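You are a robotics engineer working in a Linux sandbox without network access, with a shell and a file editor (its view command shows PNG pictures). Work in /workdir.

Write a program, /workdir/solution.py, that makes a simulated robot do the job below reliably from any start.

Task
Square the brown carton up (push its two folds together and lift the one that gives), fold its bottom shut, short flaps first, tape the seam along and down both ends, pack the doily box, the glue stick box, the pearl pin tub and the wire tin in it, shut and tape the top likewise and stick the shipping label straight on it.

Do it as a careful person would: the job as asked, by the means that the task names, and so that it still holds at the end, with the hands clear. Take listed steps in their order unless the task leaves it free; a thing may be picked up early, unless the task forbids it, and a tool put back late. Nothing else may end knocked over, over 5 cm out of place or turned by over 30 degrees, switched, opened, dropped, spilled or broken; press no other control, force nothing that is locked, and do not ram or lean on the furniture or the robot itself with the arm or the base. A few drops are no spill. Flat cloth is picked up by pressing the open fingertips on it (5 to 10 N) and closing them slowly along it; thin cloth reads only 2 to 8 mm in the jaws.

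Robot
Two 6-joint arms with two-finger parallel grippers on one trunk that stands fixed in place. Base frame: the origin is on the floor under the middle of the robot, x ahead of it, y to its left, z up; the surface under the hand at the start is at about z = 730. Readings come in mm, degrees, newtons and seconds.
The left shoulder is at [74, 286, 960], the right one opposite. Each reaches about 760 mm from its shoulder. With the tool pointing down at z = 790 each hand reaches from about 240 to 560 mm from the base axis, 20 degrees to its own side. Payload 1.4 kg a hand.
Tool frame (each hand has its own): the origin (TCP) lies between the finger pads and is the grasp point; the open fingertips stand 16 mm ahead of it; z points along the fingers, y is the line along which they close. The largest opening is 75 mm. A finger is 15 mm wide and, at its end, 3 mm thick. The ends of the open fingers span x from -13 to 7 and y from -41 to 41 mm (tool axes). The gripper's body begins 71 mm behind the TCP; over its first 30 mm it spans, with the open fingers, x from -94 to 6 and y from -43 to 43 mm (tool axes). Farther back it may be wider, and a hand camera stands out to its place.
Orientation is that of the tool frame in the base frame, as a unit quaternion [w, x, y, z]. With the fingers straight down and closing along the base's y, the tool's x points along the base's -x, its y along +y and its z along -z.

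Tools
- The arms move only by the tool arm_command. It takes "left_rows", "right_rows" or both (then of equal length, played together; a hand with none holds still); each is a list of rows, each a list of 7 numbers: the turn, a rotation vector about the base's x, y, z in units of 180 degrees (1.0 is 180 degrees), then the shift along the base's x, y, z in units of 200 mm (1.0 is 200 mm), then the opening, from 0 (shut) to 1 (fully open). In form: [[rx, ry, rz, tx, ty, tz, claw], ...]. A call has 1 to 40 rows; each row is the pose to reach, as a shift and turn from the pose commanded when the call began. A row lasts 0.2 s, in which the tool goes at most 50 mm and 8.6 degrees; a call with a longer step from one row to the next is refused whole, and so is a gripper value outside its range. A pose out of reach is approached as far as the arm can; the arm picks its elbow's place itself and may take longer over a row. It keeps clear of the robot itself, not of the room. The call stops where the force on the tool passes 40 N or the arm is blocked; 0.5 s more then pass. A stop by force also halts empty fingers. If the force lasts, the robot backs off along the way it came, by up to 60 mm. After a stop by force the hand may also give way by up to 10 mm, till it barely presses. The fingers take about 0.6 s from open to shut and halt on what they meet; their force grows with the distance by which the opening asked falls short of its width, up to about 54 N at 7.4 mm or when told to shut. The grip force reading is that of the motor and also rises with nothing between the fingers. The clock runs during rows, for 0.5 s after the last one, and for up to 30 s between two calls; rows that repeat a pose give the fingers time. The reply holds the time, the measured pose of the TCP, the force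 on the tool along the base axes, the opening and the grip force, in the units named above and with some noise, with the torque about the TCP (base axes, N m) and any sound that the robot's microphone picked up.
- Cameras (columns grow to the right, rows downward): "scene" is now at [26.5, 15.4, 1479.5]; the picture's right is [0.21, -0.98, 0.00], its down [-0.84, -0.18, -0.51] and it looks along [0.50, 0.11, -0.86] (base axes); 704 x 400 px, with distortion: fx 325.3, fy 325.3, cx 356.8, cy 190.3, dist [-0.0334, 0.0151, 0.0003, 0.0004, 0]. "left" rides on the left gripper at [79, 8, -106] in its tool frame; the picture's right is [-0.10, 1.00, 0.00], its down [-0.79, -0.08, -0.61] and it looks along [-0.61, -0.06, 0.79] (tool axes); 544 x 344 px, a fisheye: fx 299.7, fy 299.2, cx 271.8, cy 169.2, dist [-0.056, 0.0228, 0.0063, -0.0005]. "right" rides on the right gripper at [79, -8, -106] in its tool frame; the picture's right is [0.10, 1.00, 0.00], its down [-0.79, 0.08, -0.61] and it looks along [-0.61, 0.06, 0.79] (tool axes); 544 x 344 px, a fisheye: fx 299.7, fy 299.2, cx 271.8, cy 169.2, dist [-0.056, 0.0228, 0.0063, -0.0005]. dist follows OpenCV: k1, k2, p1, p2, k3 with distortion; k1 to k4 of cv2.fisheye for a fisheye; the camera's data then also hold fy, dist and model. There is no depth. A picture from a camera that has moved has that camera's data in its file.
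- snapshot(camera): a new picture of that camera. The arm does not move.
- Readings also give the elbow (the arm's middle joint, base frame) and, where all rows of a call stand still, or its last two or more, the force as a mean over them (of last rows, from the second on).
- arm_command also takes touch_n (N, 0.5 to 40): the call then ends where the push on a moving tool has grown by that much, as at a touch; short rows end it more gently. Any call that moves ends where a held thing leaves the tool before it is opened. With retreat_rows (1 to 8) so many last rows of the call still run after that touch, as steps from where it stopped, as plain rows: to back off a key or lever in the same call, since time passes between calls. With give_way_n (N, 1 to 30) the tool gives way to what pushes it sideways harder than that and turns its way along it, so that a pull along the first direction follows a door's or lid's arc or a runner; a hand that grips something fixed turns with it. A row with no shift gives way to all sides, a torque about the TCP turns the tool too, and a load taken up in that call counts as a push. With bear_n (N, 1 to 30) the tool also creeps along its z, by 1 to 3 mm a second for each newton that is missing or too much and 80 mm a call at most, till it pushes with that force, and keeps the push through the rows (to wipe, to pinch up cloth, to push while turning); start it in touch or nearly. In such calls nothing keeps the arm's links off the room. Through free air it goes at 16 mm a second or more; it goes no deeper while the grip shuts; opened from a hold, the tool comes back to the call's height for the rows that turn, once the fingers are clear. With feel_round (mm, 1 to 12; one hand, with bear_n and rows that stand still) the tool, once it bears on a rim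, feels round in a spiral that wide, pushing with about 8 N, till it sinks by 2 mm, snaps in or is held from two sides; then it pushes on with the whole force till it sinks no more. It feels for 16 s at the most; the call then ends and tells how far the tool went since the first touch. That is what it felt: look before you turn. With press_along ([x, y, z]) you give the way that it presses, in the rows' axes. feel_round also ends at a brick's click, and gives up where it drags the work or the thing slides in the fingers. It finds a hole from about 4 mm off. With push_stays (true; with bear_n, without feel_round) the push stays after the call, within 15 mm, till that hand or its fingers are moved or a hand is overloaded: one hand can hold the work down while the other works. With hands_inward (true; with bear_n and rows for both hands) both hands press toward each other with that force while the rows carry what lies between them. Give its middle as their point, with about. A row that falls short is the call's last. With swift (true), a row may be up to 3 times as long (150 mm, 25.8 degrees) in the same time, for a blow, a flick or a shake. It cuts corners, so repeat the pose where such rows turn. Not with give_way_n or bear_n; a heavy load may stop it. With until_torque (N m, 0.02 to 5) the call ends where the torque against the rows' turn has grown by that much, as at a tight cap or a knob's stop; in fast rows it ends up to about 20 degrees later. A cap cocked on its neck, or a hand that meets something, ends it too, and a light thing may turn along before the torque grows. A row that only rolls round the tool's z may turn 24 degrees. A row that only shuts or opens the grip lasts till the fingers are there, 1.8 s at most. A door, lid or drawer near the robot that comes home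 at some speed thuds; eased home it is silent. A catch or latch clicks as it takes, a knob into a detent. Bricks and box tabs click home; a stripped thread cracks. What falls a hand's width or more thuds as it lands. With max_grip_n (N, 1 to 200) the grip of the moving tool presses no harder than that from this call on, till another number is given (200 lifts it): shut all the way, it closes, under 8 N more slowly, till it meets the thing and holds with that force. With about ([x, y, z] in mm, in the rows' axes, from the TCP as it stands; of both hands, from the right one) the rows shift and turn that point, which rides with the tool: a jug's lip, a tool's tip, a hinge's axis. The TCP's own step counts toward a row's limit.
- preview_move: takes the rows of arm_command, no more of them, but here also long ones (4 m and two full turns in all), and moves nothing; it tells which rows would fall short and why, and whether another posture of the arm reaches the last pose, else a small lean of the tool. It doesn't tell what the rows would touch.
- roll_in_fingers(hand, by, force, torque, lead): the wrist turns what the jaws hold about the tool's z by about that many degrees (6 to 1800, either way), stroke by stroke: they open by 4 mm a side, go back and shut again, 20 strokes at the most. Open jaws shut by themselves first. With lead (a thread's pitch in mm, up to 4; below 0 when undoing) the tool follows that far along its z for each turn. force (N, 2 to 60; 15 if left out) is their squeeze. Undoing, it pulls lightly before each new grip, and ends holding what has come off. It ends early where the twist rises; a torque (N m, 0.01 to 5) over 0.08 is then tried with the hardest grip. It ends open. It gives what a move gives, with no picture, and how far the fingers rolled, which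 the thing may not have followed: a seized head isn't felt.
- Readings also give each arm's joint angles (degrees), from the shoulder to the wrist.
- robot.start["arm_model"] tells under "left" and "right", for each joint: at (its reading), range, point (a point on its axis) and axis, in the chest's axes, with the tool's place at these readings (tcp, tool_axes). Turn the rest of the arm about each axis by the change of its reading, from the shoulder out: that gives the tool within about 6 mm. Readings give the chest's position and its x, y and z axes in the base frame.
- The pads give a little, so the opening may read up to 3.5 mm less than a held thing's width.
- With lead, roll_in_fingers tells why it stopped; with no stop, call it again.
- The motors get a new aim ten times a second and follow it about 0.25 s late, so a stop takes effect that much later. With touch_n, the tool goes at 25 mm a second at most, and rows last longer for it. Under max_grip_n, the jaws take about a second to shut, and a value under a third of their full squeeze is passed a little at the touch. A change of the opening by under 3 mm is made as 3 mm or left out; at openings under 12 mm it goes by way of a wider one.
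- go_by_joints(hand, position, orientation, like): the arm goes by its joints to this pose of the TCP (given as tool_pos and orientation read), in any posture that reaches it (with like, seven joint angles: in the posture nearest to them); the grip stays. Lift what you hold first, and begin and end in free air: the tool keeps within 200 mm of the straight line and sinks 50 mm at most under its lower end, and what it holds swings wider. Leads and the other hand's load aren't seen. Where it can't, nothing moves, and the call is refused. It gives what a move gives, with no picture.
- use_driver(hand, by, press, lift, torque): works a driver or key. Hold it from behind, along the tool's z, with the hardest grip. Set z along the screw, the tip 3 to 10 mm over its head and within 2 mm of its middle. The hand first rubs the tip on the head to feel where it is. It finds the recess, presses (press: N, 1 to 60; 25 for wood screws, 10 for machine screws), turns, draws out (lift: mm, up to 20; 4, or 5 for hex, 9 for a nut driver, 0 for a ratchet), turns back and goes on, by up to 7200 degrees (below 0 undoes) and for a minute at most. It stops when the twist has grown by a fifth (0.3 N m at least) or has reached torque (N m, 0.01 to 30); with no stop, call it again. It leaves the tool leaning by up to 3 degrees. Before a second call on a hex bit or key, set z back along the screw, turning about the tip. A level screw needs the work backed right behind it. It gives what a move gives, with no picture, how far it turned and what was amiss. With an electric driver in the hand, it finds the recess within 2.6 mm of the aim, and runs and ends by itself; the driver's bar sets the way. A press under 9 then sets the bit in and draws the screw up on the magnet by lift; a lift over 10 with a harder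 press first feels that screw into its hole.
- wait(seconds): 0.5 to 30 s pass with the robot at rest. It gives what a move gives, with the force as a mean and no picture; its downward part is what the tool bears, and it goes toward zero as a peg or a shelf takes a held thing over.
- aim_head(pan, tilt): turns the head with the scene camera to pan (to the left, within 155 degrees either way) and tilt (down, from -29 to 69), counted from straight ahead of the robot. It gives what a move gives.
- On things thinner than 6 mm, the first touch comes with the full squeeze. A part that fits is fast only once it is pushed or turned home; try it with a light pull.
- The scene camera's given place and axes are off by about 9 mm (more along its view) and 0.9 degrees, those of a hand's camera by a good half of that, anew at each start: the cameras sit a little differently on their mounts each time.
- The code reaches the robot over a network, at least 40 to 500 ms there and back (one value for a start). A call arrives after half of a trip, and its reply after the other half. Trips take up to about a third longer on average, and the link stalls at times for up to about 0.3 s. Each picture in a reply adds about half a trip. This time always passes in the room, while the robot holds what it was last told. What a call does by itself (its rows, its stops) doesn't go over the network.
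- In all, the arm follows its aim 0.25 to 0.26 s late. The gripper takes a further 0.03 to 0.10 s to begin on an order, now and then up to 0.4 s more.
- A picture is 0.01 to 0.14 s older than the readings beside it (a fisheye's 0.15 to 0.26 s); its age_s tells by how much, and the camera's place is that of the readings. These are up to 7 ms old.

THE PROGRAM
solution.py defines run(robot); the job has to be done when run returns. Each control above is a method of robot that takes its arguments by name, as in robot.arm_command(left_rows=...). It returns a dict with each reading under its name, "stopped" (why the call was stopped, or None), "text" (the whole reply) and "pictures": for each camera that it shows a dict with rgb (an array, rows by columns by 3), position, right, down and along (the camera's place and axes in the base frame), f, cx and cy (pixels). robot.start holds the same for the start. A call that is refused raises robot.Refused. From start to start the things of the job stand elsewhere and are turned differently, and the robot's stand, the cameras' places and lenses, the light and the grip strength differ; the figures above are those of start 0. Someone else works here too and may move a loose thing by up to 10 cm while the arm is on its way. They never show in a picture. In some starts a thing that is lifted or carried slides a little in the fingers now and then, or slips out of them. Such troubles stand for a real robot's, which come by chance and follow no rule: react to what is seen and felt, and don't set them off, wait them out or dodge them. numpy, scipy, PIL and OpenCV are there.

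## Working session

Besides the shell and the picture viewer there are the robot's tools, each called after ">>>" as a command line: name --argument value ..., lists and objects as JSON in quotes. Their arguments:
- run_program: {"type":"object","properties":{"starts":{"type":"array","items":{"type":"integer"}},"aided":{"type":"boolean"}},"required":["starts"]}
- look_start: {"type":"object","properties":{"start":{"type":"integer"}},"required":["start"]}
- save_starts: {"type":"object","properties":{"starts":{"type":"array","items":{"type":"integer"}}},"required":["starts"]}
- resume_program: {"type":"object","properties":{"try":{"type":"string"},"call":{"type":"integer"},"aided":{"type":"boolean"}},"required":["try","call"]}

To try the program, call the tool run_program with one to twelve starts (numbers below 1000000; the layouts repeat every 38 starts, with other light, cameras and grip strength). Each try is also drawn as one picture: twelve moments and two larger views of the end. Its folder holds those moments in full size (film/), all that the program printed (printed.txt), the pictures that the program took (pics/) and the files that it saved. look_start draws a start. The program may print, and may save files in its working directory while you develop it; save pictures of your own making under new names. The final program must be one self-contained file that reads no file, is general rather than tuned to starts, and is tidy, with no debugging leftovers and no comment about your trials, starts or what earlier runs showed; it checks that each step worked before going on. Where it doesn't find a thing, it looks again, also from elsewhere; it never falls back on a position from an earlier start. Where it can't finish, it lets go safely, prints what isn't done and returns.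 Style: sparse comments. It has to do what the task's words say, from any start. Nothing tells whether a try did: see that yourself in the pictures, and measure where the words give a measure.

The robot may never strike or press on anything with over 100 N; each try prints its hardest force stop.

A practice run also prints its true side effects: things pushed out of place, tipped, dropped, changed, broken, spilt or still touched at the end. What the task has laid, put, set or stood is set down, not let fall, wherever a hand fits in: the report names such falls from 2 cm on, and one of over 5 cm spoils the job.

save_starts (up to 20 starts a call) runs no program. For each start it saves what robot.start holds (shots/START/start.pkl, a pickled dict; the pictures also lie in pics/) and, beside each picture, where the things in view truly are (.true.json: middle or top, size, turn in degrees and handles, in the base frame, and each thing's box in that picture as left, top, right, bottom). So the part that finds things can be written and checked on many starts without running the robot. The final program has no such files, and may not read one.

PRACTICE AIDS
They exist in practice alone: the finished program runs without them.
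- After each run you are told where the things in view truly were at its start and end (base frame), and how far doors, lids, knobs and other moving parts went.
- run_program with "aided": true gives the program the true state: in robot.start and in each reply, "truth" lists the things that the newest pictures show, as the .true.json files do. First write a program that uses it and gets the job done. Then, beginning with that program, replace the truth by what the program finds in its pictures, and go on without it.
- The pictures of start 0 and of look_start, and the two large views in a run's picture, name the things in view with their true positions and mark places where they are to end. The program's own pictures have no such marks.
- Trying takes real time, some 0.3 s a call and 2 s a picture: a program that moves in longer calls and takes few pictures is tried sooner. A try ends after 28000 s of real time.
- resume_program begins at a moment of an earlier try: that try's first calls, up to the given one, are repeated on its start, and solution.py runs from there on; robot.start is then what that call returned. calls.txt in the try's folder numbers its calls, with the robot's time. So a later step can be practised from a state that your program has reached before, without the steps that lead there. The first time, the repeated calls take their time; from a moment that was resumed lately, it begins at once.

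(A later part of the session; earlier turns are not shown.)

```bash
cd /workdir; cat dev/main.py; cat build.py; cat full.py
```

```text
from pack import *


class Job(Folder, Taper, Packer, Labeller):
    def __init__(self, rig):
        super().__init__(rig, Eyes(rig))
        self.carton = None  # its place and skew when last seen
        self.gun_home = self.gun_park = None
        self.gathered = set()

    def attempt(self, step, *args, times=10):
        """Runs a step again, from a fresh look, as often as it is upset."""
        for _ in range(times):
            try:
                return step(*args)
            except Upset as upset:
                reason = str(upset)
                self.withdraw()
        raise Stuck(reason)

    def withdraw(self):
        """Puts down what is held, frees the fingers and brings both hands home."""
        rig = self.rig
        for back in (25, 0, -20):
            try:
                rig.wait(1.5)
                if self.held and rig.opening(HAND_FOR[self.held[0]]) > SIZE[self.held[0]][1] - 8:
                    h, (c, way) = HAND_FOR[self.held[0]], self.eyes.places[self.held[0]]
                    p, R = self.holding(c, way)
                    rig.follow({h: [rig.eased(h, p + Z * max(25, rig.aim[h][0][2] - p[2]), R), (p + Z * 25, R)]})
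                    self.set_down(c, way, 25)
                self.held = None
                if self.hold and rig.opening('right') > 10:
                    rig.rise('right', 80)
                    self.park_gun()
                self.hold_gun(None)
                rig.follow({h: [(*rig.pose(h), min(75, rig.opening(h) + 12))] * 2 for h in HANDS}, max_grip_n=200)
                rig.follow({h: [rig.eased(h, p + (Z * 30 - R[:, 2] * back) * share, R, 6) if p[2] < 990 else (p, R) for share in (0.3, 1)]
                            for h in HANDS for p, R in [rig.aim[h]]}, step=12)
                return self.home()
            except Upset:
                continue

    def fitted(self, shape, view, loose=()):
        """A shape of the carton fitted to the picture, near its last place or else wherever there is card."""
        eyes = self.eyes
        found = eyes.carton(shape, [self.carton], loose, view)
        if found[4] < 0.6:
            c, yaw, skew = self.carton
            middle = corners(shape(*self.carton, *[loose][:len(loose) > 0])).mean(0)
            blobs = [at for at, _ in view.blobs('card', middle[2] - TABLE, 1500) if eyes.on_table(at)]
            for at in blobs:
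                guesses = [(c + (at - middle) * [1, 1, 0], yaw + more, skew) for more in (-30, 0, 30)]
                guesses += [(c, yaw, other) for other in (2, 30, 80) if shape is lying]
                found = max(found, eyes.carton(shape, guesses, loose, view), key=lambda fit: fit[4])
        return found

    def see(self, shape, loose=()):
        """Looks whether the carton has this shape, and keeps its place if so."""
        found = self.fitted(shape, self.eyes.look(), loose)
        if found[4] < (0.3 if self.snagged or self.half_shut else 0.45):
            return None
        self.carton = found[:3]
        return found

    def standing(self, level, flaps, goal=None):
        """Where the upright carton is; it is brought to the goal first if it stands far from that."""
        for _ in range(3):
            found = self.see(lambda c, yaw, skew, flaps: upright(c, yaw, skew, level, flaps), flaps)
            if not found:
                raise Upset("the carton doesn't stand as it should")
            c, yaw, skew = self.carton
            self.eyes.places[CARTON] = c, yaw
            if goal is None or (apart((c, yaw), (goal, YAW)) < (vec(15, 6) if goal is FINISH else vec(26, 9))).all():
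                return found
            self.slide(c, yaw, goal, level - 40, lambda: self.eyes.expect(lambda *at: upright(*at, level, flaps), c, yaw, skew))
            self.carton = goal, YAW, skew
            self.home()
        raise Upset("the carton can't be brought to its place")

    def at_packing(self, name):
        """The prisms that will stand about when this item is packed."""
        gone = list(BED)[:list(BED).index(name) + 1]
        gun = prisms(GUN, *self.gun_park or self.gun_home)
        return np.vstack([self.eyes.blocks(*gone, GUN, FLAT, CARTON), gun, prisms(CARTON, PACKING, YAW)])

    def make_way(self, zone, gather=False):
        """Moves the items out of the zone; with gather, also those that couldn't be taken from straight above."""
        eyes = self.eyes
        items = [name for name in SIZE if name in eyes.places]
        eyes.survey(items)
        for last in (False, True):
            for name in sorted(items, key=lambda name: eyes.places[name][0][0]):
                inside = gaps(footprint(prisms(name, *eyes.places[name])), zone).min() < 10
                if inside or gather and name not in self.gathered and not self.grasps(name, *eyes.places[name], UPRIGHT, self.at_packing(name)):
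                    if self.relocate(name, zone, self.at_packing(name)):
                        self.gathered.add(name)
                    elif inside and last:
                        raise (Upset if self.draw_out(name) else Stuck)(f"the {name} can't be moved out of the way")

    def get_ready(self):
        eyes = self.eyes
        self.home()
        eyes.survey([FLAT])
        eyes.calibrate()
        eyes.survey([FLAT, GUN, LABEL, POSTER, *SIZE])
        self.gun_home = eyes.places[GUN]
        self.carton = *eyes.places[FLAT], 2.0

    def squaring_place(self):
        """Near the usual one, with room for the hands beside what must stay where it is."""
        fixed = footprint(self.eyes.blocks(FLAT, *SIZE))
        spots = [(SQUARING[0] + vec(x, y, 0), SQUARING[1] + more) for x in (0, -12, 12) for y in range(0, 121, 10) for more in (0, -6, 6)]
        return max(spots, key=lambda at: 4 * min(gaps(fixed, squaring_zone(*at, 58)).min(), 14) - np.dot(apart(at, SQUARING), (0.3, 1)))

    def square(self):
        eyes = self.eyes
        for _ in range(5):
            if not self.see(lying):
                raise Stuck("the carton doesn't lie as it should")
            c, yaw, skew = self.carton
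            eyes.places[FLAT] = c, yaw
            if skew > 55:
                return
            goal = self.squaring_place()
            way = [prisms(FLAT, c + (goal[0] - c) * t, yaw + (goal[1] - yaw) * t) for t in (0.25, 0.5, 0.75)]
            self.make_way(np.vstack([*way, squaring_zone(*goal, 35), turning_zone()]))
            if (apart((c, yaw), goal) < vec(16, 6)).all():
                self.square_up(c, yaw)
                self.carton = c, yaw, 80.0
            else:
                self.slide_flat(c, yaw, *goal)
                self.carton = *goal, 2.0
            self.home()
        raise Stuck("the carton can't be squared up")

    def stand(self):
        self.eyes.places.pop(FLAT, None)
        if self.see(lying):
            c, yaw, skew = self.carton
            self.stand_up(c, yaw, TALL, BENCH, lambda: self.eyes.expect(lying, c, yaw, skew))
            self.home()
        self.carton = BENCH, YAW, 85.0
        self.standing(TALL, OPEN)

    def shut_flaps(self, level, goal):
        self.shut(*self.standing(level, OPEN, goal)[:3], level)
        self.home()
        self.carton = *self.carton[:2], 90.0
        self.standing(level, SPRUNG)

    def park(self):
        """Gets the gun to lie, out of the carton's way, so that it can be taken with the grip for taping."""
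        eyes = self.eyes
        for _ in range(6):
            gun, lie = eyes.find(GUN), eyes.lies[GUN]
            fixed = eyes.blocks(GUN, *SIZE)
            if self.gun_park and (apart(gun, self.gun_park) < vec(18, 6)).all():
                if lie == GUN:
                    return
                self.take_gun(FLIPPING_GRIP)
                self.flip_gun(gun[1])
                self.lay_gun(self.gun_park)
            elif grips := self.gun_grips(gun, lie, fixed):
                self.gun_park, grip = self.parking(self.gun_park or gun, grips)
                hands = under([gun_grip(gun, grip), gun_grip(self.gun_park, TAPING_GRIP)], 35)
                self.make_way(np.vstack([prisms(GUN, *self.gun_park), prisms(lie, *self.gun_park), hands, turning_zone()]), gather=True)
                self.take_gun(grip)
                self.carry_gun(self.gun_park)
                self.lay_gun(self.gun_park)
            elif plan := self.drag_plan(GUN, vec(*prisms(lie, *gun)[1, :2], TABLE + 57), lambda *at: self.gun_grips(at, lie, fixed), fixed):
                way = [prisms(lie, gun[0] + plan[-1] * t, gun[1]) for t in np.linspace(0.2, 1, 5)]
                self.make_way(np.vstack([*way, turning_zone()]))
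                self.drag(GUN, *plan)
            else:
                break
            self.home()
        raise Stuck("the tape gun can't be got at")

    def park_gun(self):
        p, R = gun_grip(self.gun_park, self.hold)
        self.rig.move('right', *self.rig.eased('right', p + Z * 200, R, 6), carrying=True)
        self.lay_gun(self.gun_park)

    def tape_seam(self, level, goal):
        if self.cut == level and not self.see(lambda *at: upright(*at, level, SHUT)):
            self.cut = None
        self.standing(level, SHUT if self.cut == level else SPRUNG)
        self.park()
        if self.cut != level:
            c, yaw, _, flaps, _ = self.standing(level, SPRUNG, goal)
            self.take_gun(TAPING_GRIP)
            self.tape(c, yaw, level, flaps)
            self.park_gun()
            self.home()
        if min(self.taped(*self.standing(level, SHUT)[:2], level)) < 0.75:
            self.cut = None
            raise Upset("the tape doesn't run along the whole seam and down both ends")

    def turn_over(self):
        eyes = self.eyes

        def on_end(*at):
            return upright(*at, TALL, SHUT)

        for _ in range(10):
            view = eyes.look()
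            (c, yaw, skew, _, agreement), shape = max(((self.fitted(shape, view), shape) for shape in (on_end, tipped)),
                                                      key=lambda fit: fit[0][4])
            if agreement < 0.45:
                raise Stuck("the carton doesn't stand as it should")
            self.carton = c, yaw, skew
            if shape is on_end and seam_share(view, c, yaw, TALL) < 0.5:
                return
            check = partial(eyes.expect, shape, c, yaw, skew)
            due, height = (BENCH, 105) if shape is on_end else (HALFWAY, 73)
            if (apart((c, yaw), (due, YAW)) > vec(26, 9)).any():
                self.slide(c, yaw, due, height, check)
            elif shape is on_end:
                self.tip(c, yaw, check)
                due = HALFWAY
            else:
                self.stand_up(c, yaw, LOW, PACKING, check)
                due = PACKING
            self.carton = due, YAW, 90.0
            self.home()
        raise Stuck("the carton can't be turned over")

    def pack(self, name):
        eyes = self.eyes
        for _ in range(6):
            c, yaw, skew = self.standing(LOW, OPEN, PACKING)[:3]
            beside = eyes.note(eyes.look(), name) and gaps(eyes.places[name][0], prisms(CARTON, c, yaw)) > 12
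            if not beside and self.packed(name, c, yaw):
                if self.stowed == name or not self.retrieve(name, c, yaw):
                    return eyes.places.pop(name)
            elif ways := self.grasps(name, *(eyes.places[name] if beside else eyes.find(name)), UPRIGHT, eyes.blocks(name)):
                self.take(name, *ways[0])
            elif self.relocate(name, prisms(CARTON, c, yaw), eyes.blocks(name)) or self.draw_out(name):
                continue
            else:
                break
            self.stow(c, yaw, partial(eyes.expect, lambda *at: upright(*at, LOW, OPEN), c, yaw, skew))
            if self.packed(name, c, yaw):
                return eyes.places.pop(name)
        raise Stuck(f"the {name} can't be brought into the carton")

    def return_gun(self):
        eyes = self.eyes
        self.park()
        blocks = eyes.blocks(GUN)
        for grip in self.gun_grips(eyes.places[GUN], GUN, blocks):
            if self.gun_fits(self.gun_home, grip, blocks) >= 0:
                self.take_gun(grip)
                self.carry_gun(self.gun_home)
                self.lay_gun(self.gun_home)
                self.home()
                if (apart(eyes.find(GUN), self.gun_home) > vec(25, 12)).any():
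                    raise Upset("the tape gun isn't back at its place")
                return

    def label(self):
        eyes = self.eyes
        for _ in range(4):
            turned, share = paper_on(eyes.look(), *self.standing(LOW, SHUT)[:2])
            trace('label', turned, share)
            if share > 0.3:
                if share < 0.85 or abs(turned) > 8:
                    raise Stuck("the label doesn't lie straight on the carton")
                return
            self.standing(LOW, SHUT, FINISH)
            eyes.find(LABEL)
            hold = self.take_label()
            self.see(lambda *at: upright(*at, LOW, SHUT))
            self.lay_label(self.carton[0], self.carton[1] - 2, hold)
            self.home()
        raise Stuck("the label can't be brought onto the carton")

    def steps(self):
        return [('finding the things', self.get_ready),
                ('squaring the carton up', self.square),
                ('standing the carton up', self.stand),
                ('folding the bottom shut', self.shut_flaps, TALL, BENCH),
                ('getting the tape gun ready', self.park),
                ('taping the bottom', self.tape_seam, TALL, BENCH),
                ('turning the carton over', self.turn_over),
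                *((f'packing the {name}', self.pack, name) for name in BED),
                ('folding the top shut', self.shut_flaps, LOW, FINISH),
                ('taping the top', self.tape_seam, LOW, FINISH),
                ('sticking the label on', self.label),
                ('putting the tape gun back', self.return_gun)]


def run(robot):
    job = Job(Rig(robot))
    steps = job.steps()
    for k, (_, *step) in enumerate(steps):
        try:
            job.attempt(*step)
        except Exception as reason:
            with suppress(Exception):
                job.withdraw()
            print(f'Stopped: {reason}. Not done:', ', '.join(step[0] for step in steps[k:]))
            return
    print('The carton is packed, taped and labelled.')
"""Joins the dev modules into one file."""
import re, sys, ast
HEAD = '''"""Erects a carton, tapes its bottom, packs four items, tapes its top and labels it.

Lengths are in mm and angles in degrees, in the base frame. A pose is (position, axes); a place on the table is (c, yaw).
In the carton's frame u runs along its seam, from left to right, and v across it, away from the robot.
"""
import math
import re
from contextlib import suppress
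from functools import partial
from itertools import product

import cv2
import numpy as np
from scipy.ndimage import binary_fill_holes, distance_transform_edt, map_coordinates
from scipy.spatial.transform import Rotation as Rot
'''
PARTS = [('core', 'Arms and cameras'), ('room', 'Things and the room between them'), ('vision', "The carton's outline"),
         ('shapes', 'Colours'), ('eyes', 'Finding things'), ('job', 'Handling the carton'), ('tape', 'Taping'),
         ('pack', 'Packing and labelling'), ('main', 'The job')]
out = HEAD
for name, title in PARTS:
    lines = [l for l in open(f'/workdir/dev/{name}.py').read().split('\n')
             if not (re.match(r'(from \S+ )?import ', l) or l.endswith('# dev') or l.strip().startswith(('trace(', 'fit.last')))]
    body = re.sub(r'\n{4,}', '\n\n\n', '\n'.join(lines)).strip('\n')
    out += f'\n\n# --- {title} ---\n\n' + ('\n' if body.startswith(('def ', 'class ')) else '') + body + '\n'
ast.parse(out)
open('/workdir/final.py', 'w').write(out)
tree = ast.parse(out)
names = [n.id for n in ast.walk(tree) if isinstance(n, ast.Name) and isinstance(n.ctx, ast.Load)] + [n.attr for n in ast.walk(tree) if isinstance(n, ast.Attribute) and isinstance(n.ctx, ast.Load)]
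defs = [n.name for n in ast.walk(tree) if isinstance(n, (ast.FunctionDef, ast.ClassDef))] + [n.id for n in ast.walk(tree) if isinstance(n, ast.Name) and isinstance(n.ctx, ast.Store)] + [n.attr for n in ast.walk(tree) if isinstance(n, ast.Attribute) and isinstance(n.ctx, ast.Store)]
top = [n.name for n in tree.body if isinstance(n, (ast.FunctionDef, ast.ClassDef))]
print(len(out.split('\n')), 'lines; longest', max(map(len, out.split('\n'))), '; unused:', sorted(set(defs) - set(names) - {'__init__', 'run', '_'}), '; twice:', {n for n in top if top.count(n) > 1})
import dis, builtins, types
space = {}
code = compile(out, 'final.py', 'exec'); exec(code, space)
def walk(c):
    yield c
    for k in c.co_consts:
        if isinstance(k, types.CodeType): yield from walk(k)
missing = {i.argval for c in walk(code) for i in dis.get_instructions(c) if i.opname == 'LOAD_GLOBAL'} - set(space) - set(dir(builtins))
print('undefined:', missing)
assert not missing
import sys; sys.path.insert(0,'/workdir/dev')
from dbg import *
def run(robot): debug_run(robot,brief=True)
```

View /workdir/runs/163_start8108/film.png

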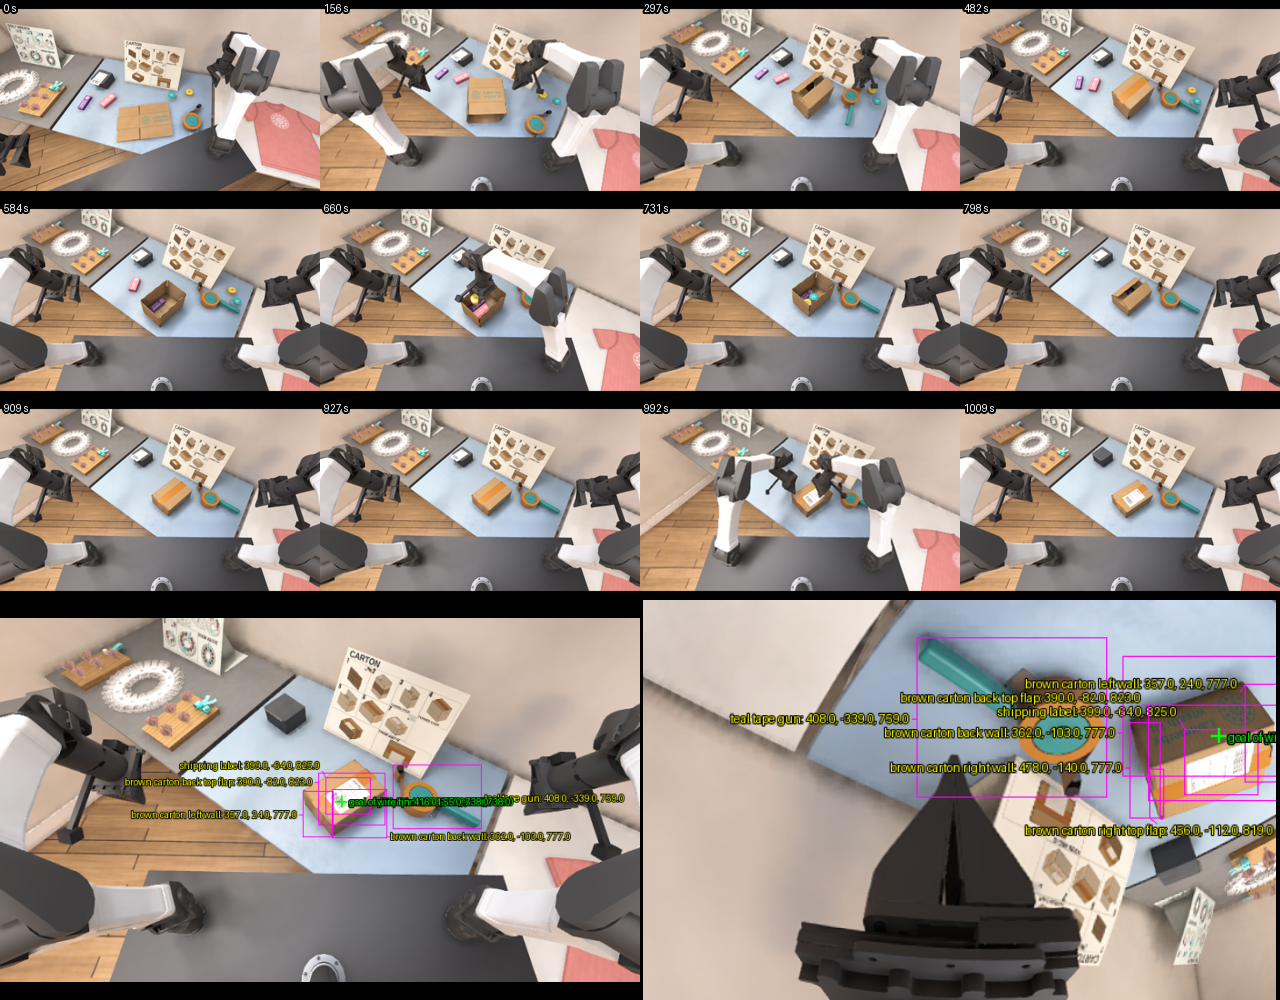

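```bash
cd /workdir; cat dev/job.py | sed -n 1,400p | grep -n "class \|def " ; sed -n '/^class Dragger/,$p' dev/job.py; cat dev/room.py
```

```text
11:def fold_poses(c, yaw, gap):
18:def clamp_poses(middle, yaw, swing, gap):
27:def under(poses, height):
34:def squaring_zone(c, yaw, height):
38:def turning_zone():
43:class Hands:
44:    def __init__(self, rig, eyes):
47:    def press(self, h, p, R, force, at=None):
50:    def touch_down(self, h, depth=45):
56:    def bear(self, h, force):
68:    def arrive(self, goals, height=55):
73:class Dragger(Hands):
74:    def fits(self, h, poses, jaws, blocks):
82:    def drag_plan(self, name, top, good, blocks):
90:        def fit(h, R, way):
106:    def drag(self, name, h, R, top, by):
123:class Folder(Hands):
127:    def slide_flat(self, c, yaw, goal, goal_yaw):
134:        def spot(h, t):
150:    def square_up(self, c, yaw):
157:        def beside(h, gap, up):
169:        def arc(plan):
187:    def stand_up(self, c, yaw, level, goal, check):
193:        def hold(tilt, slack=0, lift=0, back=0):
214:    def fold(self, h, hinge, inward, posture, last, holder, long=False, twist=0.0):
240:    def crease_right(self, c, yaw, skew, level):
247:        def astride_end(inward, up, jaws):
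268:    def shut(self, c, yaw, skew, level):
277:        def astride_side(tip, deg):
289:        def corner(tip, deg):
301:        def closed(tip, deg):
315:    def carry(self, way, check):
319:        def clamp(at, gap=0.0, push=0.0, up=0.0):
323:        def go(*poses, **options):
326:        def clear(at, up):
338:    def slide(self, c, yaw, goal, height, check):
340:        def swing(at):
346:    def tip(self, c, yaw, check):
class Dragger(Hands):
    def fits(self, h, poses, jaws, blocks):
        """How well a hand can take these poses among these prisms; not at all if below 0."""
        margin = min(self.rig.kin[h].margin(*pose) for pose in poses) - 4
        if margin < 0:
            return margin
        room = min(clearance(*pose, jaws, blocks) for pose in poses) - 3
        return room if room < 0 else min(margin, 14) + 2 * min(room, 12)

    def drag_plan(self, name, top, good, blocks):
        """The shortest way to draw a thing, with fingertips on this point of it, to a place for which good(c, yaw) holds."""
        eyes = self.eyes
        c, yaw = eyes.places[name]
        body = footprint(prisms(eyes.lies[name], c, yaw), 30)
        tight = min(gaps(body, blocks).min(), 10) - 3
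        inside = room_in(eyes.extent)

        def fit(h, R, way):
            return self.fits(h, [(top + by - R[:, 2] * 16, R) for by in way], DRAG_JAWS, blocks)

        postures = [(abs(pitch) + 2 * abs(roll) + abs(way) / 4 + np.linalg.norm(top - self.rig.kin[h].base) / 10, h,
                     down(bearing(top - self.rig.kin[h].base) + way, pitch, roll))
                    for h, way, pitch, roll in product(HANDS, range(-90, 91, 30), (-35, -20, 0, 20, 35, 50, 60), (-25, 0, 25))]
        postures = [(h, R) for _, h, R in sorted(postures, key=lambda k: k[0]) if fit(h, R, (0 * Z, Z * 30)) >= 0]
        for far, way in product(range(60, 341, 40), range(0, 360, 20)):
            path = np.outer(np.linspace(0, far, far // 30 + 1), heading(way))
            if (inside[cells(top + path[-1])] > 45 and gaps(body + path[:, None], blocks).min() > tight
                    and good(c + path[-1], yaw) and good(c + path[-1] * (1 - 25 / far), yaw)):
                for h, R in postures:
                    if fit(h, R, path[::-1]) >= 0:
                        return h, R, top, path[-1]
        return None

    def drag(self, name, h, R, top, by):
        rig = self.rig
        p = top - R[:, 2] * 16
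        rig.follow({h: [(*rig.eased(h, above(p, 200), R), 75), rig.eased(h, above(p, 80), R, 4)]}, step=40, spin=8)
        c = self.eyes.places[name][0]
        p = p + self.eyes.confirm(h, name, 0.4)[0] - c
        rig.move(h, p + Z * 28, R, DRAG_JAWS)
        rig.shift(h, rig.lag(h) * [1, 1, 0])
        p = self.touch_down(h)
        rig.move(h, *self.press(h, p, R, -Z * 10))
        p[2] += self.bear(h, 10)
        pull = unit(by) * 5
        rig.follow({h: [self.press(h, p + by * t, R, pull * share - Z * 10) for t, share in ((0, 1), (0.5, 1), (1, 1), (1, 0))]}, step=10)
        rig.move(h, rig.pose(h)[0] + Z * 10, R)
        rig.rise(h, 90)


class Folder(Hands):
    snagged = half_shut = False
    deeper = 0  # how much farther the long flaps are pushed once one has resisted

    def slide_flat(self, c, yaw, goal, goal_yaw):
        rig = self.rig
        R = {h: down((yaw + goal_yaw) / 4 + 45, 0, SIDE[h] * 20) for h in HANDS}
        along = {'left': -45, 'right': 185}
        u, v = axes(yaw)
        across = {h: float(np.clip((300 - (c + u * along[h])[0]) / v[0], 10, 90)) for h in HANDS}

        def spot(h, t):
            u, v = axes(yaw + (goal_yaw - yaw) * t)
            return c + (goal - c) * t + u * along[h] + v * across[h]

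        rig.follow({h: [(*rig.eased(h, spot(h, 0) + Z * 150, R[h]), 0), (spot(h, 0) + Z * 48, R[h])] for h in HANDS}, step=40)
        self.eyes.expect(lying, c, yaw, 2, 20)
        z = {h: self.touch_down(h)[2] - TABLE for h in HANDS}
        paths = {h: [] for h in HANDS}
        for t in [0, 0, *np.linspace(0, 1, 14), 1]:
            for h in HANDS:
                way = spot(h, 1) - spot(h, 0)
                drag = 2.5 * min(1, t * 4) * way / max(15, np.linalg.norm(way))
                paths[h].append(self.press(h, spot(h, t) + Z * z[h], R[h], drag - Z * 5))
        rig.follow(paths)
        rig.follow({h: [(rig.pose(h)[0] + Z * dz, R[h]) for dz in (0, 30)] for h in HANDS})

    def square_up(self, c, yaw):
        """Pushes the folds together, and the one that rises over till the carton stays square."""
        rig = self.rig
        u = heading(yaw)
        R = {h: pose[1] for h, pose in fold_poses(c, yaw, 0).items()}
        jaws = {'left': 0, 'right': 10}

        def beside(h, gap, up):
            return fold_poses(c, yaw, gap)[h][0] + Z * up

        rig.follow({h: [(*rig.eased(h, beside(h, 24, 110), R[h]), jaws[h]), (beside(h, 24, 38), R[h])] for h in HANDS}, step=40)
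        self.eyes.expect(lying, c, yaw, 2)
        z = {h: self.touch_down(h)[2] - TABLE for h in HANDS}
        way = ((26, 3, 0, 0), (24, 3, 0, 0), (4, 3, 0, 0), (0, 1, 2, 0), (0, 0, 4, 1.5), (0, 0, 7, 2.5), (0, 0, 9, 2.5))
        rig.follow({h: [self.press(h, beside(h, gap, z[h] + up), R[h], -u * SIDE[h] * push - Z * weight)
                        for gap, up, push, weight in way] for h in HANDS}, step=6)
        a, b = (rig.pose(h)[0] for h in HANDS)
        hinge = b - WIDTH * tilted(u, Z, 2)

        def arc(plan):
            push = [f * tilted(u, Z, 0.6 * (t - 2)) for t, f in plan]
            rig.follow({'left': [self.press('left', a, R['left'], u * np.dot(f, u) - Z * 2.5) for f in push],
                        'right': [self.press('right', hinge + WIDTH * tilted(u, Z, t), R['right'], -f)
                                  for (t, _), f in zip(plan, push)]})

        arc([(2, 13), (3, 16), (5, 17), (8, 17), (12, 17), (16, 16), (20, 15), (25, 14), (30, 12), (35, 11), (40, 10)])
        if np.dot(rig.pose('right')[0] - rig.pose('left')[0] - (b - a), u) > -15:
            raise Upset("the carton's fold didn't rise")
        arc([(t, np.interp(t, (40, 60, 90), (10, 7, 5))) for t in range(45, 91, 5)])
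        hinge += u * np.dot(rig.pose('left')[0] - a, u) + Z * self.bear('right', 6)
        a = rig.pose('left')[0]
        rig.follow({'left': [(a - u * back + Z * up, R['left']) for back, up in ((12, 8), (35, 80), (170, 200))]})
        rig.follow({'right': [self.press('right', hinge + WIDTH * tilted(u, Z, t), R['right'], -Z * 3) for t in range(94, 135, 4)]})
        rig.wait(1)
        rig.follow({'right': [(hinge + WIDTH * tilted(u, Z, t) + 4 * tilted(u, Z, t - 90), R['right']) for t in range(130, 79, -5)]})
        rig.shift('right', Z * 60 + u * 30)

    def stand_up(self, c, yaw, level, goal, check):
        """Lifts the lying carton by its near upper flap and stands it on its far end, with the upper hinges at this level."""
        rig = self.rig
        start = c + heading(yaw + 90) * (level - HEIGHT / 2)
        end = goal - heading(YAW + 90) * (WIDTH / 2 + BOARD)

        def hold(tilt, slack=0, lift=0, back=0):
            u, v = axes(np.interp(tilt, (30, 85), (yaw, YAW)))
            edge = start + (end - start) * np.interp(tilt, (28, 65), (0, 1)) + Z * lift
            T = turn(u, -tilt)
            p = edge + T @ (-v * (level + 41) + Z * (WIDTH + 1.5 * BOARD) - u * 15)
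            z = -T @ tilted(-v, Z, slack)
            R = frame(tilted(z, u, 24 if level == TALL else 44), np.cross(u, z))
            return p - R[:, 2] * back, R

        p, R = hold(0, 30, 0, 75)
        rig.follow({'left': [(p + Z * 60, R, 75), (p, R)]})
        check()
        rig.move('left', *hold(0, 30))
        rig.follow({'left': [(*hold(30 * k, 30 - 30 * k), 75 - 75 * k) for k in np.linspace(0, 1, 9)]}, max_grip_n=30)
        rig.grip('left', 0, 30)
        rig.follow({'left': [hold(t, 0, np.interp(t, (30, 35, 60, 90), (15, 25, 40, 50))) for t in range(30, 91, 5)]},
                   step=20, spin=5, carrying=True)
        self.touch_down('left', 70)
        rig.grip('left', 50)
        rig.shift('left', Z * 55 - heading(YAW) * 30)

    def fold(self, h, hinge, inward, posture, last, holder, long=False, twist=0.0):
        """Pushes a flap round its hinge with a fingertip; posture(tip, deg) gives the hand's pose for that."""
        rig = self.rig
        lag = 0.0
        held, was = rig.aim[holder], rig.pose(holder)[0]
        for stage in ((-15, -5, 3, 10, 16, 22, 28), (35, 45), (*range(55, last, 12), last)):
            paths = {h: [], holder: []}
            for deg in stage:
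                if long:
                    tip = inward * 49 * math.sin(math.radians(deg)) + Z * np.interp(deg, (25, 45, 60, 90), (48, 37, 27, 1))
                    tip = tip + inward * self.deeper * np.interp(deg, (10, 45, 90), (0, 1, 0.3))
                else:
                    tip = np.interp(deg, (0, 65, 120), (52, 51, 48)) * tilted(Z, inward, deg)
                strength = np.interp(deg, (-5, 25, 60), (0, 9, 8) if long else (0, 6, 5))
                force = strength * tilted(inward, -Z, min(deg + (0 if long else 15), 90))
                p, R, jaws = posture(hinge + tip - 2 * tilted(inward, -Z, deg), deg)
                paths[h].append((*self.press(h, p + inward * lag * np.interp(deg, (45, 90), (1, 0.3)), R, force), jaws))
                turned = turn(Z, np.interp(deg, (3, 22), (0, twist))) @ held[1]
                paths[holder].append(self.press(holder, held[0], turned, -force * [1, 1, 0], p))
            rig.follow(paths, step=12)
            lag += np.dot(p - rig.pose(h)[0] + rig.pose(holder)[0] - was, inward)
            trace('fold', h, long, deg, round(lag), rig.pose(holder)[0] - was, rig.force(h))
            if lag > 27 and deg < last or lag > 18 and long and deg == last:
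                self.snagged, self.deeper = True, 14 * long
                raise Upset("a flap doesn't give way")

    def crease_right(self, c, yaw, skew, level):
        """Creases the right short flap against its wall, so that it stays down by itself, and takes hold of the near long one."""
        rig = self.rig
        u, v = axes(yaw)
        short = {h: c + Z * (level - BOARD) + u * SIDE[h] * (LENGTH + BOARD) / 2 for h in HANDS}
        R, across = down(yaw + 90, 25, 6), down(yaw, 15)

        def astride_end(inward, up, jaws):
            return short['right'] - u * inward + Z * up - R[:, 2] * 16 - R[:, 1] * jaws / 2, R, jaws

        first = {'right': astride_end(-28, 46, 70), 'left': (short['left'] + 45 * tilted(Z, -u, 6), down(yaw + skew, 20, -6), 70)}
        rig.follow({h: [(*rig.eased(h, p + Z * 70, turned), jaws)] for h, (p, turned, jaws) in first.items()}, step=40)
        self.eyes.expect(lambda *at: upright(*at, level, OPEN), c, yaw, skew)
        self.arrive({h: first[h] for h in HANDS if h == 'left' or not self.snagged})
        rig.grip('left', 0)
        if self.snagged:  # long flaps that lean inward bar the short one's way
            tips = [c + u * 70 + v * aside + Z * (level + up) for aside, up in ((0, 115), (0, 44), (88, 40), (-88, 40), (0, 44), (0, 115))]
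            rig.follow({'right': [(*rig.eased('right', tip - R[:, 2] * 16, R, 6), 0) for tip in tips]}, step=20)
            self.arrive({'right': first['right']}, 70)
        self.fold('right', short['right'], -u, lambda tip, deg: (tip - R[:, 2] * 16 + u * 38, R, 70), 110, 'left', twist=90 - skew)
        rig.follow({'right': [astride_end(36, -32, 50), astride_end(26, -38, 34), astride_end(16, -38, 18)]}, step=6, max_grip_n=200)
        rig.wait(1.5)
        rig.follow({'right': [astride_end(*k) for k in ((26, -38, 36), (38, -28, 56), (44, -8, 70), (44, 25, 70), (30, 95, 70))]}, step=14)
        self.arrive({'right': (c + Z * (level + 45) - v * (WIDTH + BOARD) / 2 + u * 62, across, 70)})
        rig.grip('right', 0)
        rig.grip('left', 40)
        rig.rise('left', 55)

    def shut(self, c, yaw, skew, level):
        """Folds the four upper flaps, whose long hinges are at this level, short flaps first."""
        rig = self.rig
        u, v = axes(yaw)
        short = c + Z * (level - BOARD) - u * (LENGTH + BOARD) / 2
        if not self.half_shut:
            self.crease_right(c, yaw, skew, level)

        # The left hand straddles the far long flap: one finger folds the short flap, the other will back the carton.
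        def astride_side(tip, deg):
            R = down(yaw, np.interp(deg, (30, 80), (35, 12)))
            return tip - R[:, 2] * 16 - R[:, 0] * np.interp(deg, (30, 80), (-8, 4)) + v * 50, R, 62

        self.arrive({'left': astride_side(short - u * 25 + Z * 48, 0)})
        self.fold('left', short, u, astride_side, 92, 'right')
        rig.grip('right', 40)
        rig.rise('right', 60)

        along = float(np.clip(np.dot(rig.pose('left')[0] - c, u), -65, -30))
        near, far = (c + Z * level + v * side * (WIDTH + BOARD) / 2 + u * along for side in (-1, 1))

        def corner(tip, deg):
            R = down(yaw, 0, 45)
            return tip - R[:, 2] * 16 - R[:, 1] * 37.5, R, 75

        rig.move('right', *corner(near - v * 45 + u * 80 + Z * 115, 0))
        self.arrive({'right': corner(near - v * 32 + Z * 48, 0)}, 30)
        self.half_shut = True
        self.fold('right', near, v, corner, 90, 'left', long=True)
        rig.move('right', *self.press('right', *rig.pose('right'), -Z * 12 + v))
        far = far + v * np.clip(np.dot(rig.pose('left')[0] - far, v) + 29, 0, 25)
        trace('far', np.dot(far - c, v) - (WIDTH + BOARD) / 2)

        def closed(tip, deg):
            R = down(yaw, 40)
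            return tip - R[:, 2] * 16 - R[:, 0] * 4 - v * 2, R, 0

        p, held = rig.pose('left')
        rig.follow({'left': [(p, held), (p + Z * 25, down(yaw, 20)), (p + Z * 55, down(yaw, 35)),
                             (far + Z * 105 + v * 10, down(yaw, 45), 62),
                             closed(far + v * 38 + Z * 90, 0), closed(far + v * 34 + Z * 48, 0)]}, step=20)
        self.fold('left', far, -v, closed, 90, 'right', long=True)
        rig.wait(2)
        self.half_shut = self.snagged = False
        rig.follow({'left': [closed(far - v * back + Z * up, 0) for back, up in ((40, 25), (20, 55), (-10, 120))],
                    'right': [corner(near + v * back + Z * up, 0) for back, up in ((40, 25), (20, 55), (-10, 120))]}, step=14)

    def carry(self, way, check):
        """Clamps the end walls between both hands and leads them along a way of (middle, yaw, swing)."""
        rig = self.rig

        def clamp(at, gap=0.0, push=0.0, up=0.0):
            poses = clamp_poses(at[0] + Z * up, *at[1:], gap)
            return {h: (*self.press(h, p, R, -heading(at[1]) * SIDE[h] * push, tip), 0) for h, (p, R, tip) in poses.items()}

        def go(*poses, **options):
            rig.follow({h: [p[h] for p in poses] for h in HANDS}, **options)

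        def clear(at, up):
            return {h: (*rig.eased(h, *pose[:2]), pose[2]) for h, pose in clamp(at, 26, 0, up).items()}

        first, last = way[0], way[-1]
        go(clear(first, 170), step=40)
        check()
        go(clear(first, 70), clamp(first, 18), step=35)
        go(clamp(first, 0, 2.5), clamp(first, 0, 9), step=6)
        go(*(clamp(at, 0, 9) for at in way), step=12, spin=5)
        go(clamp(last, 0, 4), clamp(last), clamp(last, 20), step=8)
        go(clear(last, 70), clear(last, 170), step=35)

    def slide(self, c, yaw, goal, height, check):
        """Pushes the carton over the table, clamped at this height."""
        def swing(at):
            return np.interp(at[0], (300, 400), (12, 35))

        way = [(c + (goal - c) * t + Z * height, yaw + (YAW - yaw) * t) for t in np.linspace(0, 1, 9)]
        self.carry([(at, way_yaw, swing(at)) for at, way_yaw in way], check)

    def tip(self, c, yaw, check):
        """A quarter turn away from the robot: most of it in the air, the rest over the carton's lower edge."""
        # The axis lies nearer than the centre of mass, so that the weight helps.
        nearer, before = 42, 105
        after, v = WIDTH / 2 + BOARD + nearer, heading(YAW + 90)
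        reach, goal = math.hypot(before, after), HALFWAY - v * 20
        start, end = c - heading(yaw + 90) * nearer, goal - v * after * 0.4
        way = [(start + (end - start) * t + Z * np.interp(t, (0, 0.1, 0.5), (before, before + 25, reach + 8)),
                yaw + (YAW - yaw) * t, 70 - 64 * t) for t in np.linspace(0, 1, 11)]
        way += [(goal - v * after * back + Z * up, YAW, 6)
                for back, up in ((0.33, 0.94 * reach), (0.16, 0.85 * reach), (0, after + 4), (0, after - 5))]
        self.carry(way, check)
from core import *

LENGTH, WIDTH, HEIGHT, FLAP, BOARD = 200.0, 140.0, 91.0, 70.5, 3.5
SHORT_HEIGHT, FLOOR = 84.0, 7.0
TALL, LOW = 161.5, 92.75  # the upper long hinges, with the lower flaps open and shut
DOILIES, GLUE, TUB, TIN = 'doily box', 'glue stick box', 'pearl pin tub', 'wire tin'
GUN, UPTURNED_GUN, LABEL, POSTER = 'tape gun', 'upturned tape gun', 'shipping label', 'poster'
FLAT, CARTON, FOOT, WALLS = 'flat carton', 'carton', "carton's foot", "carton's walls"
SIZE = {DOILIES: (105, 54, 32), GLUE: (108, 40, 22), TUB: (52, 52, 35), TIN: (51, 51, 26)}
ROUND = (TUB, TIN)
FALLEN = {GUN: (UPTURNED_GUN,)}  # the other ways in which a thing may lie

# Upright prisms in each thing's own frame: middle x and y, turn, length, width, corner radius, height.
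SHAPE = {name: [(0, 0, 0, l, w, w / 2 * (name in ROUND), h)] for name, (l, w, h) in SIZE.items()}
SHAPE[GUN] = [(-89, -17, 0, 128, 24, 0, 48), (36.5, 10, 0, 105, 105, 52, 58), (110, -33, -30, 96, 40, 10, 56)]
SHAPE[UPTURNED_GUN] = np.array(SHAPE[GUN]) * (1, -1, -1, 1, 1, 1, 1)
SHAPE[LABEL] = [(0, 26, 0, 120, 118, 0, 75), (0, 0, 0, 76, 114, 0, 76)]
SHAPE[FLAT] = [(70, 0, 0, 347, 232, 0, 10)]
SHAPE[FOOT] = [(0, 0, 0, 207, 147, 0, 90)]
SHAPE[CARTON] = [(0, 0, 0, 227, 167, 0, 172)]  # with room for its flaps to lean
SHAPE[WALLS] = [wall for side in (-1, 1) for out, height in ((2, LOW), (10, 160))
                for wall in ((side * (100 + out), 0, 0, 4, 160, 0, height), (0, side * (70 + out), 0, 220, 4, 0, height))]
SHAPE[POSTER] = [(25 + 40 * k, 0, 0, 50, 420, 0, 70 + 70 * k) for k in range(4)]


def axes(yaw):
    return heading(yaw), heading(yaw + 90)


def tilted(a, b, deg):
    return a * math.cos(math.radians(deg)) + b * math.sin(math.radians(deg))


def prisms(name, c, yaw):
    out = np.array(SHAPE[name], float)
    out[:, :2] = c[:2] + out[:, :2] @ turn(Z, yaw)[:2, :2].T
    out[:, 2] += yaw
    return out


def gaps(points, blocks):
    """Distance of each point from the nearest prism."""
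    x, y = (points[..., None, :2] - blocks[:, :2]).T
    cos, sin = (f(np.radians(blocks[:, 2])) for f in (np.cos, np.sin))
    a = np.abs(x.T * cos + y.T * sin) - blocks[:, 3] / 2 + blocks[:, 5]
    b = np.abs(y.T * cos - x.T * sin) - blocks[:, 4] / 2 + blocks[:, 5]
    aside = np.hypot(np.maximum(a, 0), np.maximum(b, 0)) + np.minimum(np.maximum(a, b), 0) - blocks[:, 5]
    return np.maximum(aside, points[..., 2:] - TABLE - blocks[:, 6]).min(-1)


def footprint(blocks, spacing=20):
    """Points on the table that cover the prisms."""
    out = []
    for x, y, yaw, length, width, radius, _ in blocks:
        a, b = np.meshgrid(*(np.linspace(-s / 2, s / 2, int(s / spacing) + 2) for s in (length, width)))
        u, v = axes(yaw)
        pts = vec(x, y, TABLE) + a.reshape(-1, 1) * u + b.reshape(-1, 1) * v
        out.append(pts[gaps(pts, np.array([[x, y, yaw, length, width, radius, 1]])) < 4])
    return np.vstack(out)


def above(p, height):
    """A place on the way down to p, clear of the robot's own stand."""
    return np.maximum(p + Z * height, (245, -999, 0))


def hand_balls(jaws):
    """The hand as spheres (x, y, z, radius) in the tool's frame; the fingertips come first."""
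    finger = ((5.5, 14.5, 1.5), (-6.5, 14.5, 1.5), (3, 0, 4), (-20, 0, 4), (0, -22, 7), (-38, -22, 7),
              (-4, -48, 11), (-45, -48, 11), (-84, -52, 11))
    balls = [(x, s * (jaws / 2 + r), z, r) for x, z, r in finger for s in (-1, 1)]
    balls += [(x, y, -71, 11) for x in (-84, -44, -4) for y in (-33, 0, 33)]
    balls += [(79, 0, -119, 17), (40, 0, -117, 8)] + [(-44, 0, z, 34) for z in (-120, -165, -210)]
    return np.array(balls, float)


def clearance(p, R, jaws, blocks):
    """Room between the hand and the prisms, the robot's own stand and (but for the fingertips) the table."""
    balls = hand_balls(jaws)
    at = p + balls[:, :3] @ R.T
    room = np.minimum(gaps(at, blocks), np.maximum(at[:, 0] - np.interp(at[:, 2], (765, 805), (156, 172)), at[:, 2] - 872))
    room[8:] = np.minimum(room[8:], at[8:, 2] - TABLE)
    return float((room - balls[:, 3]).min())
```

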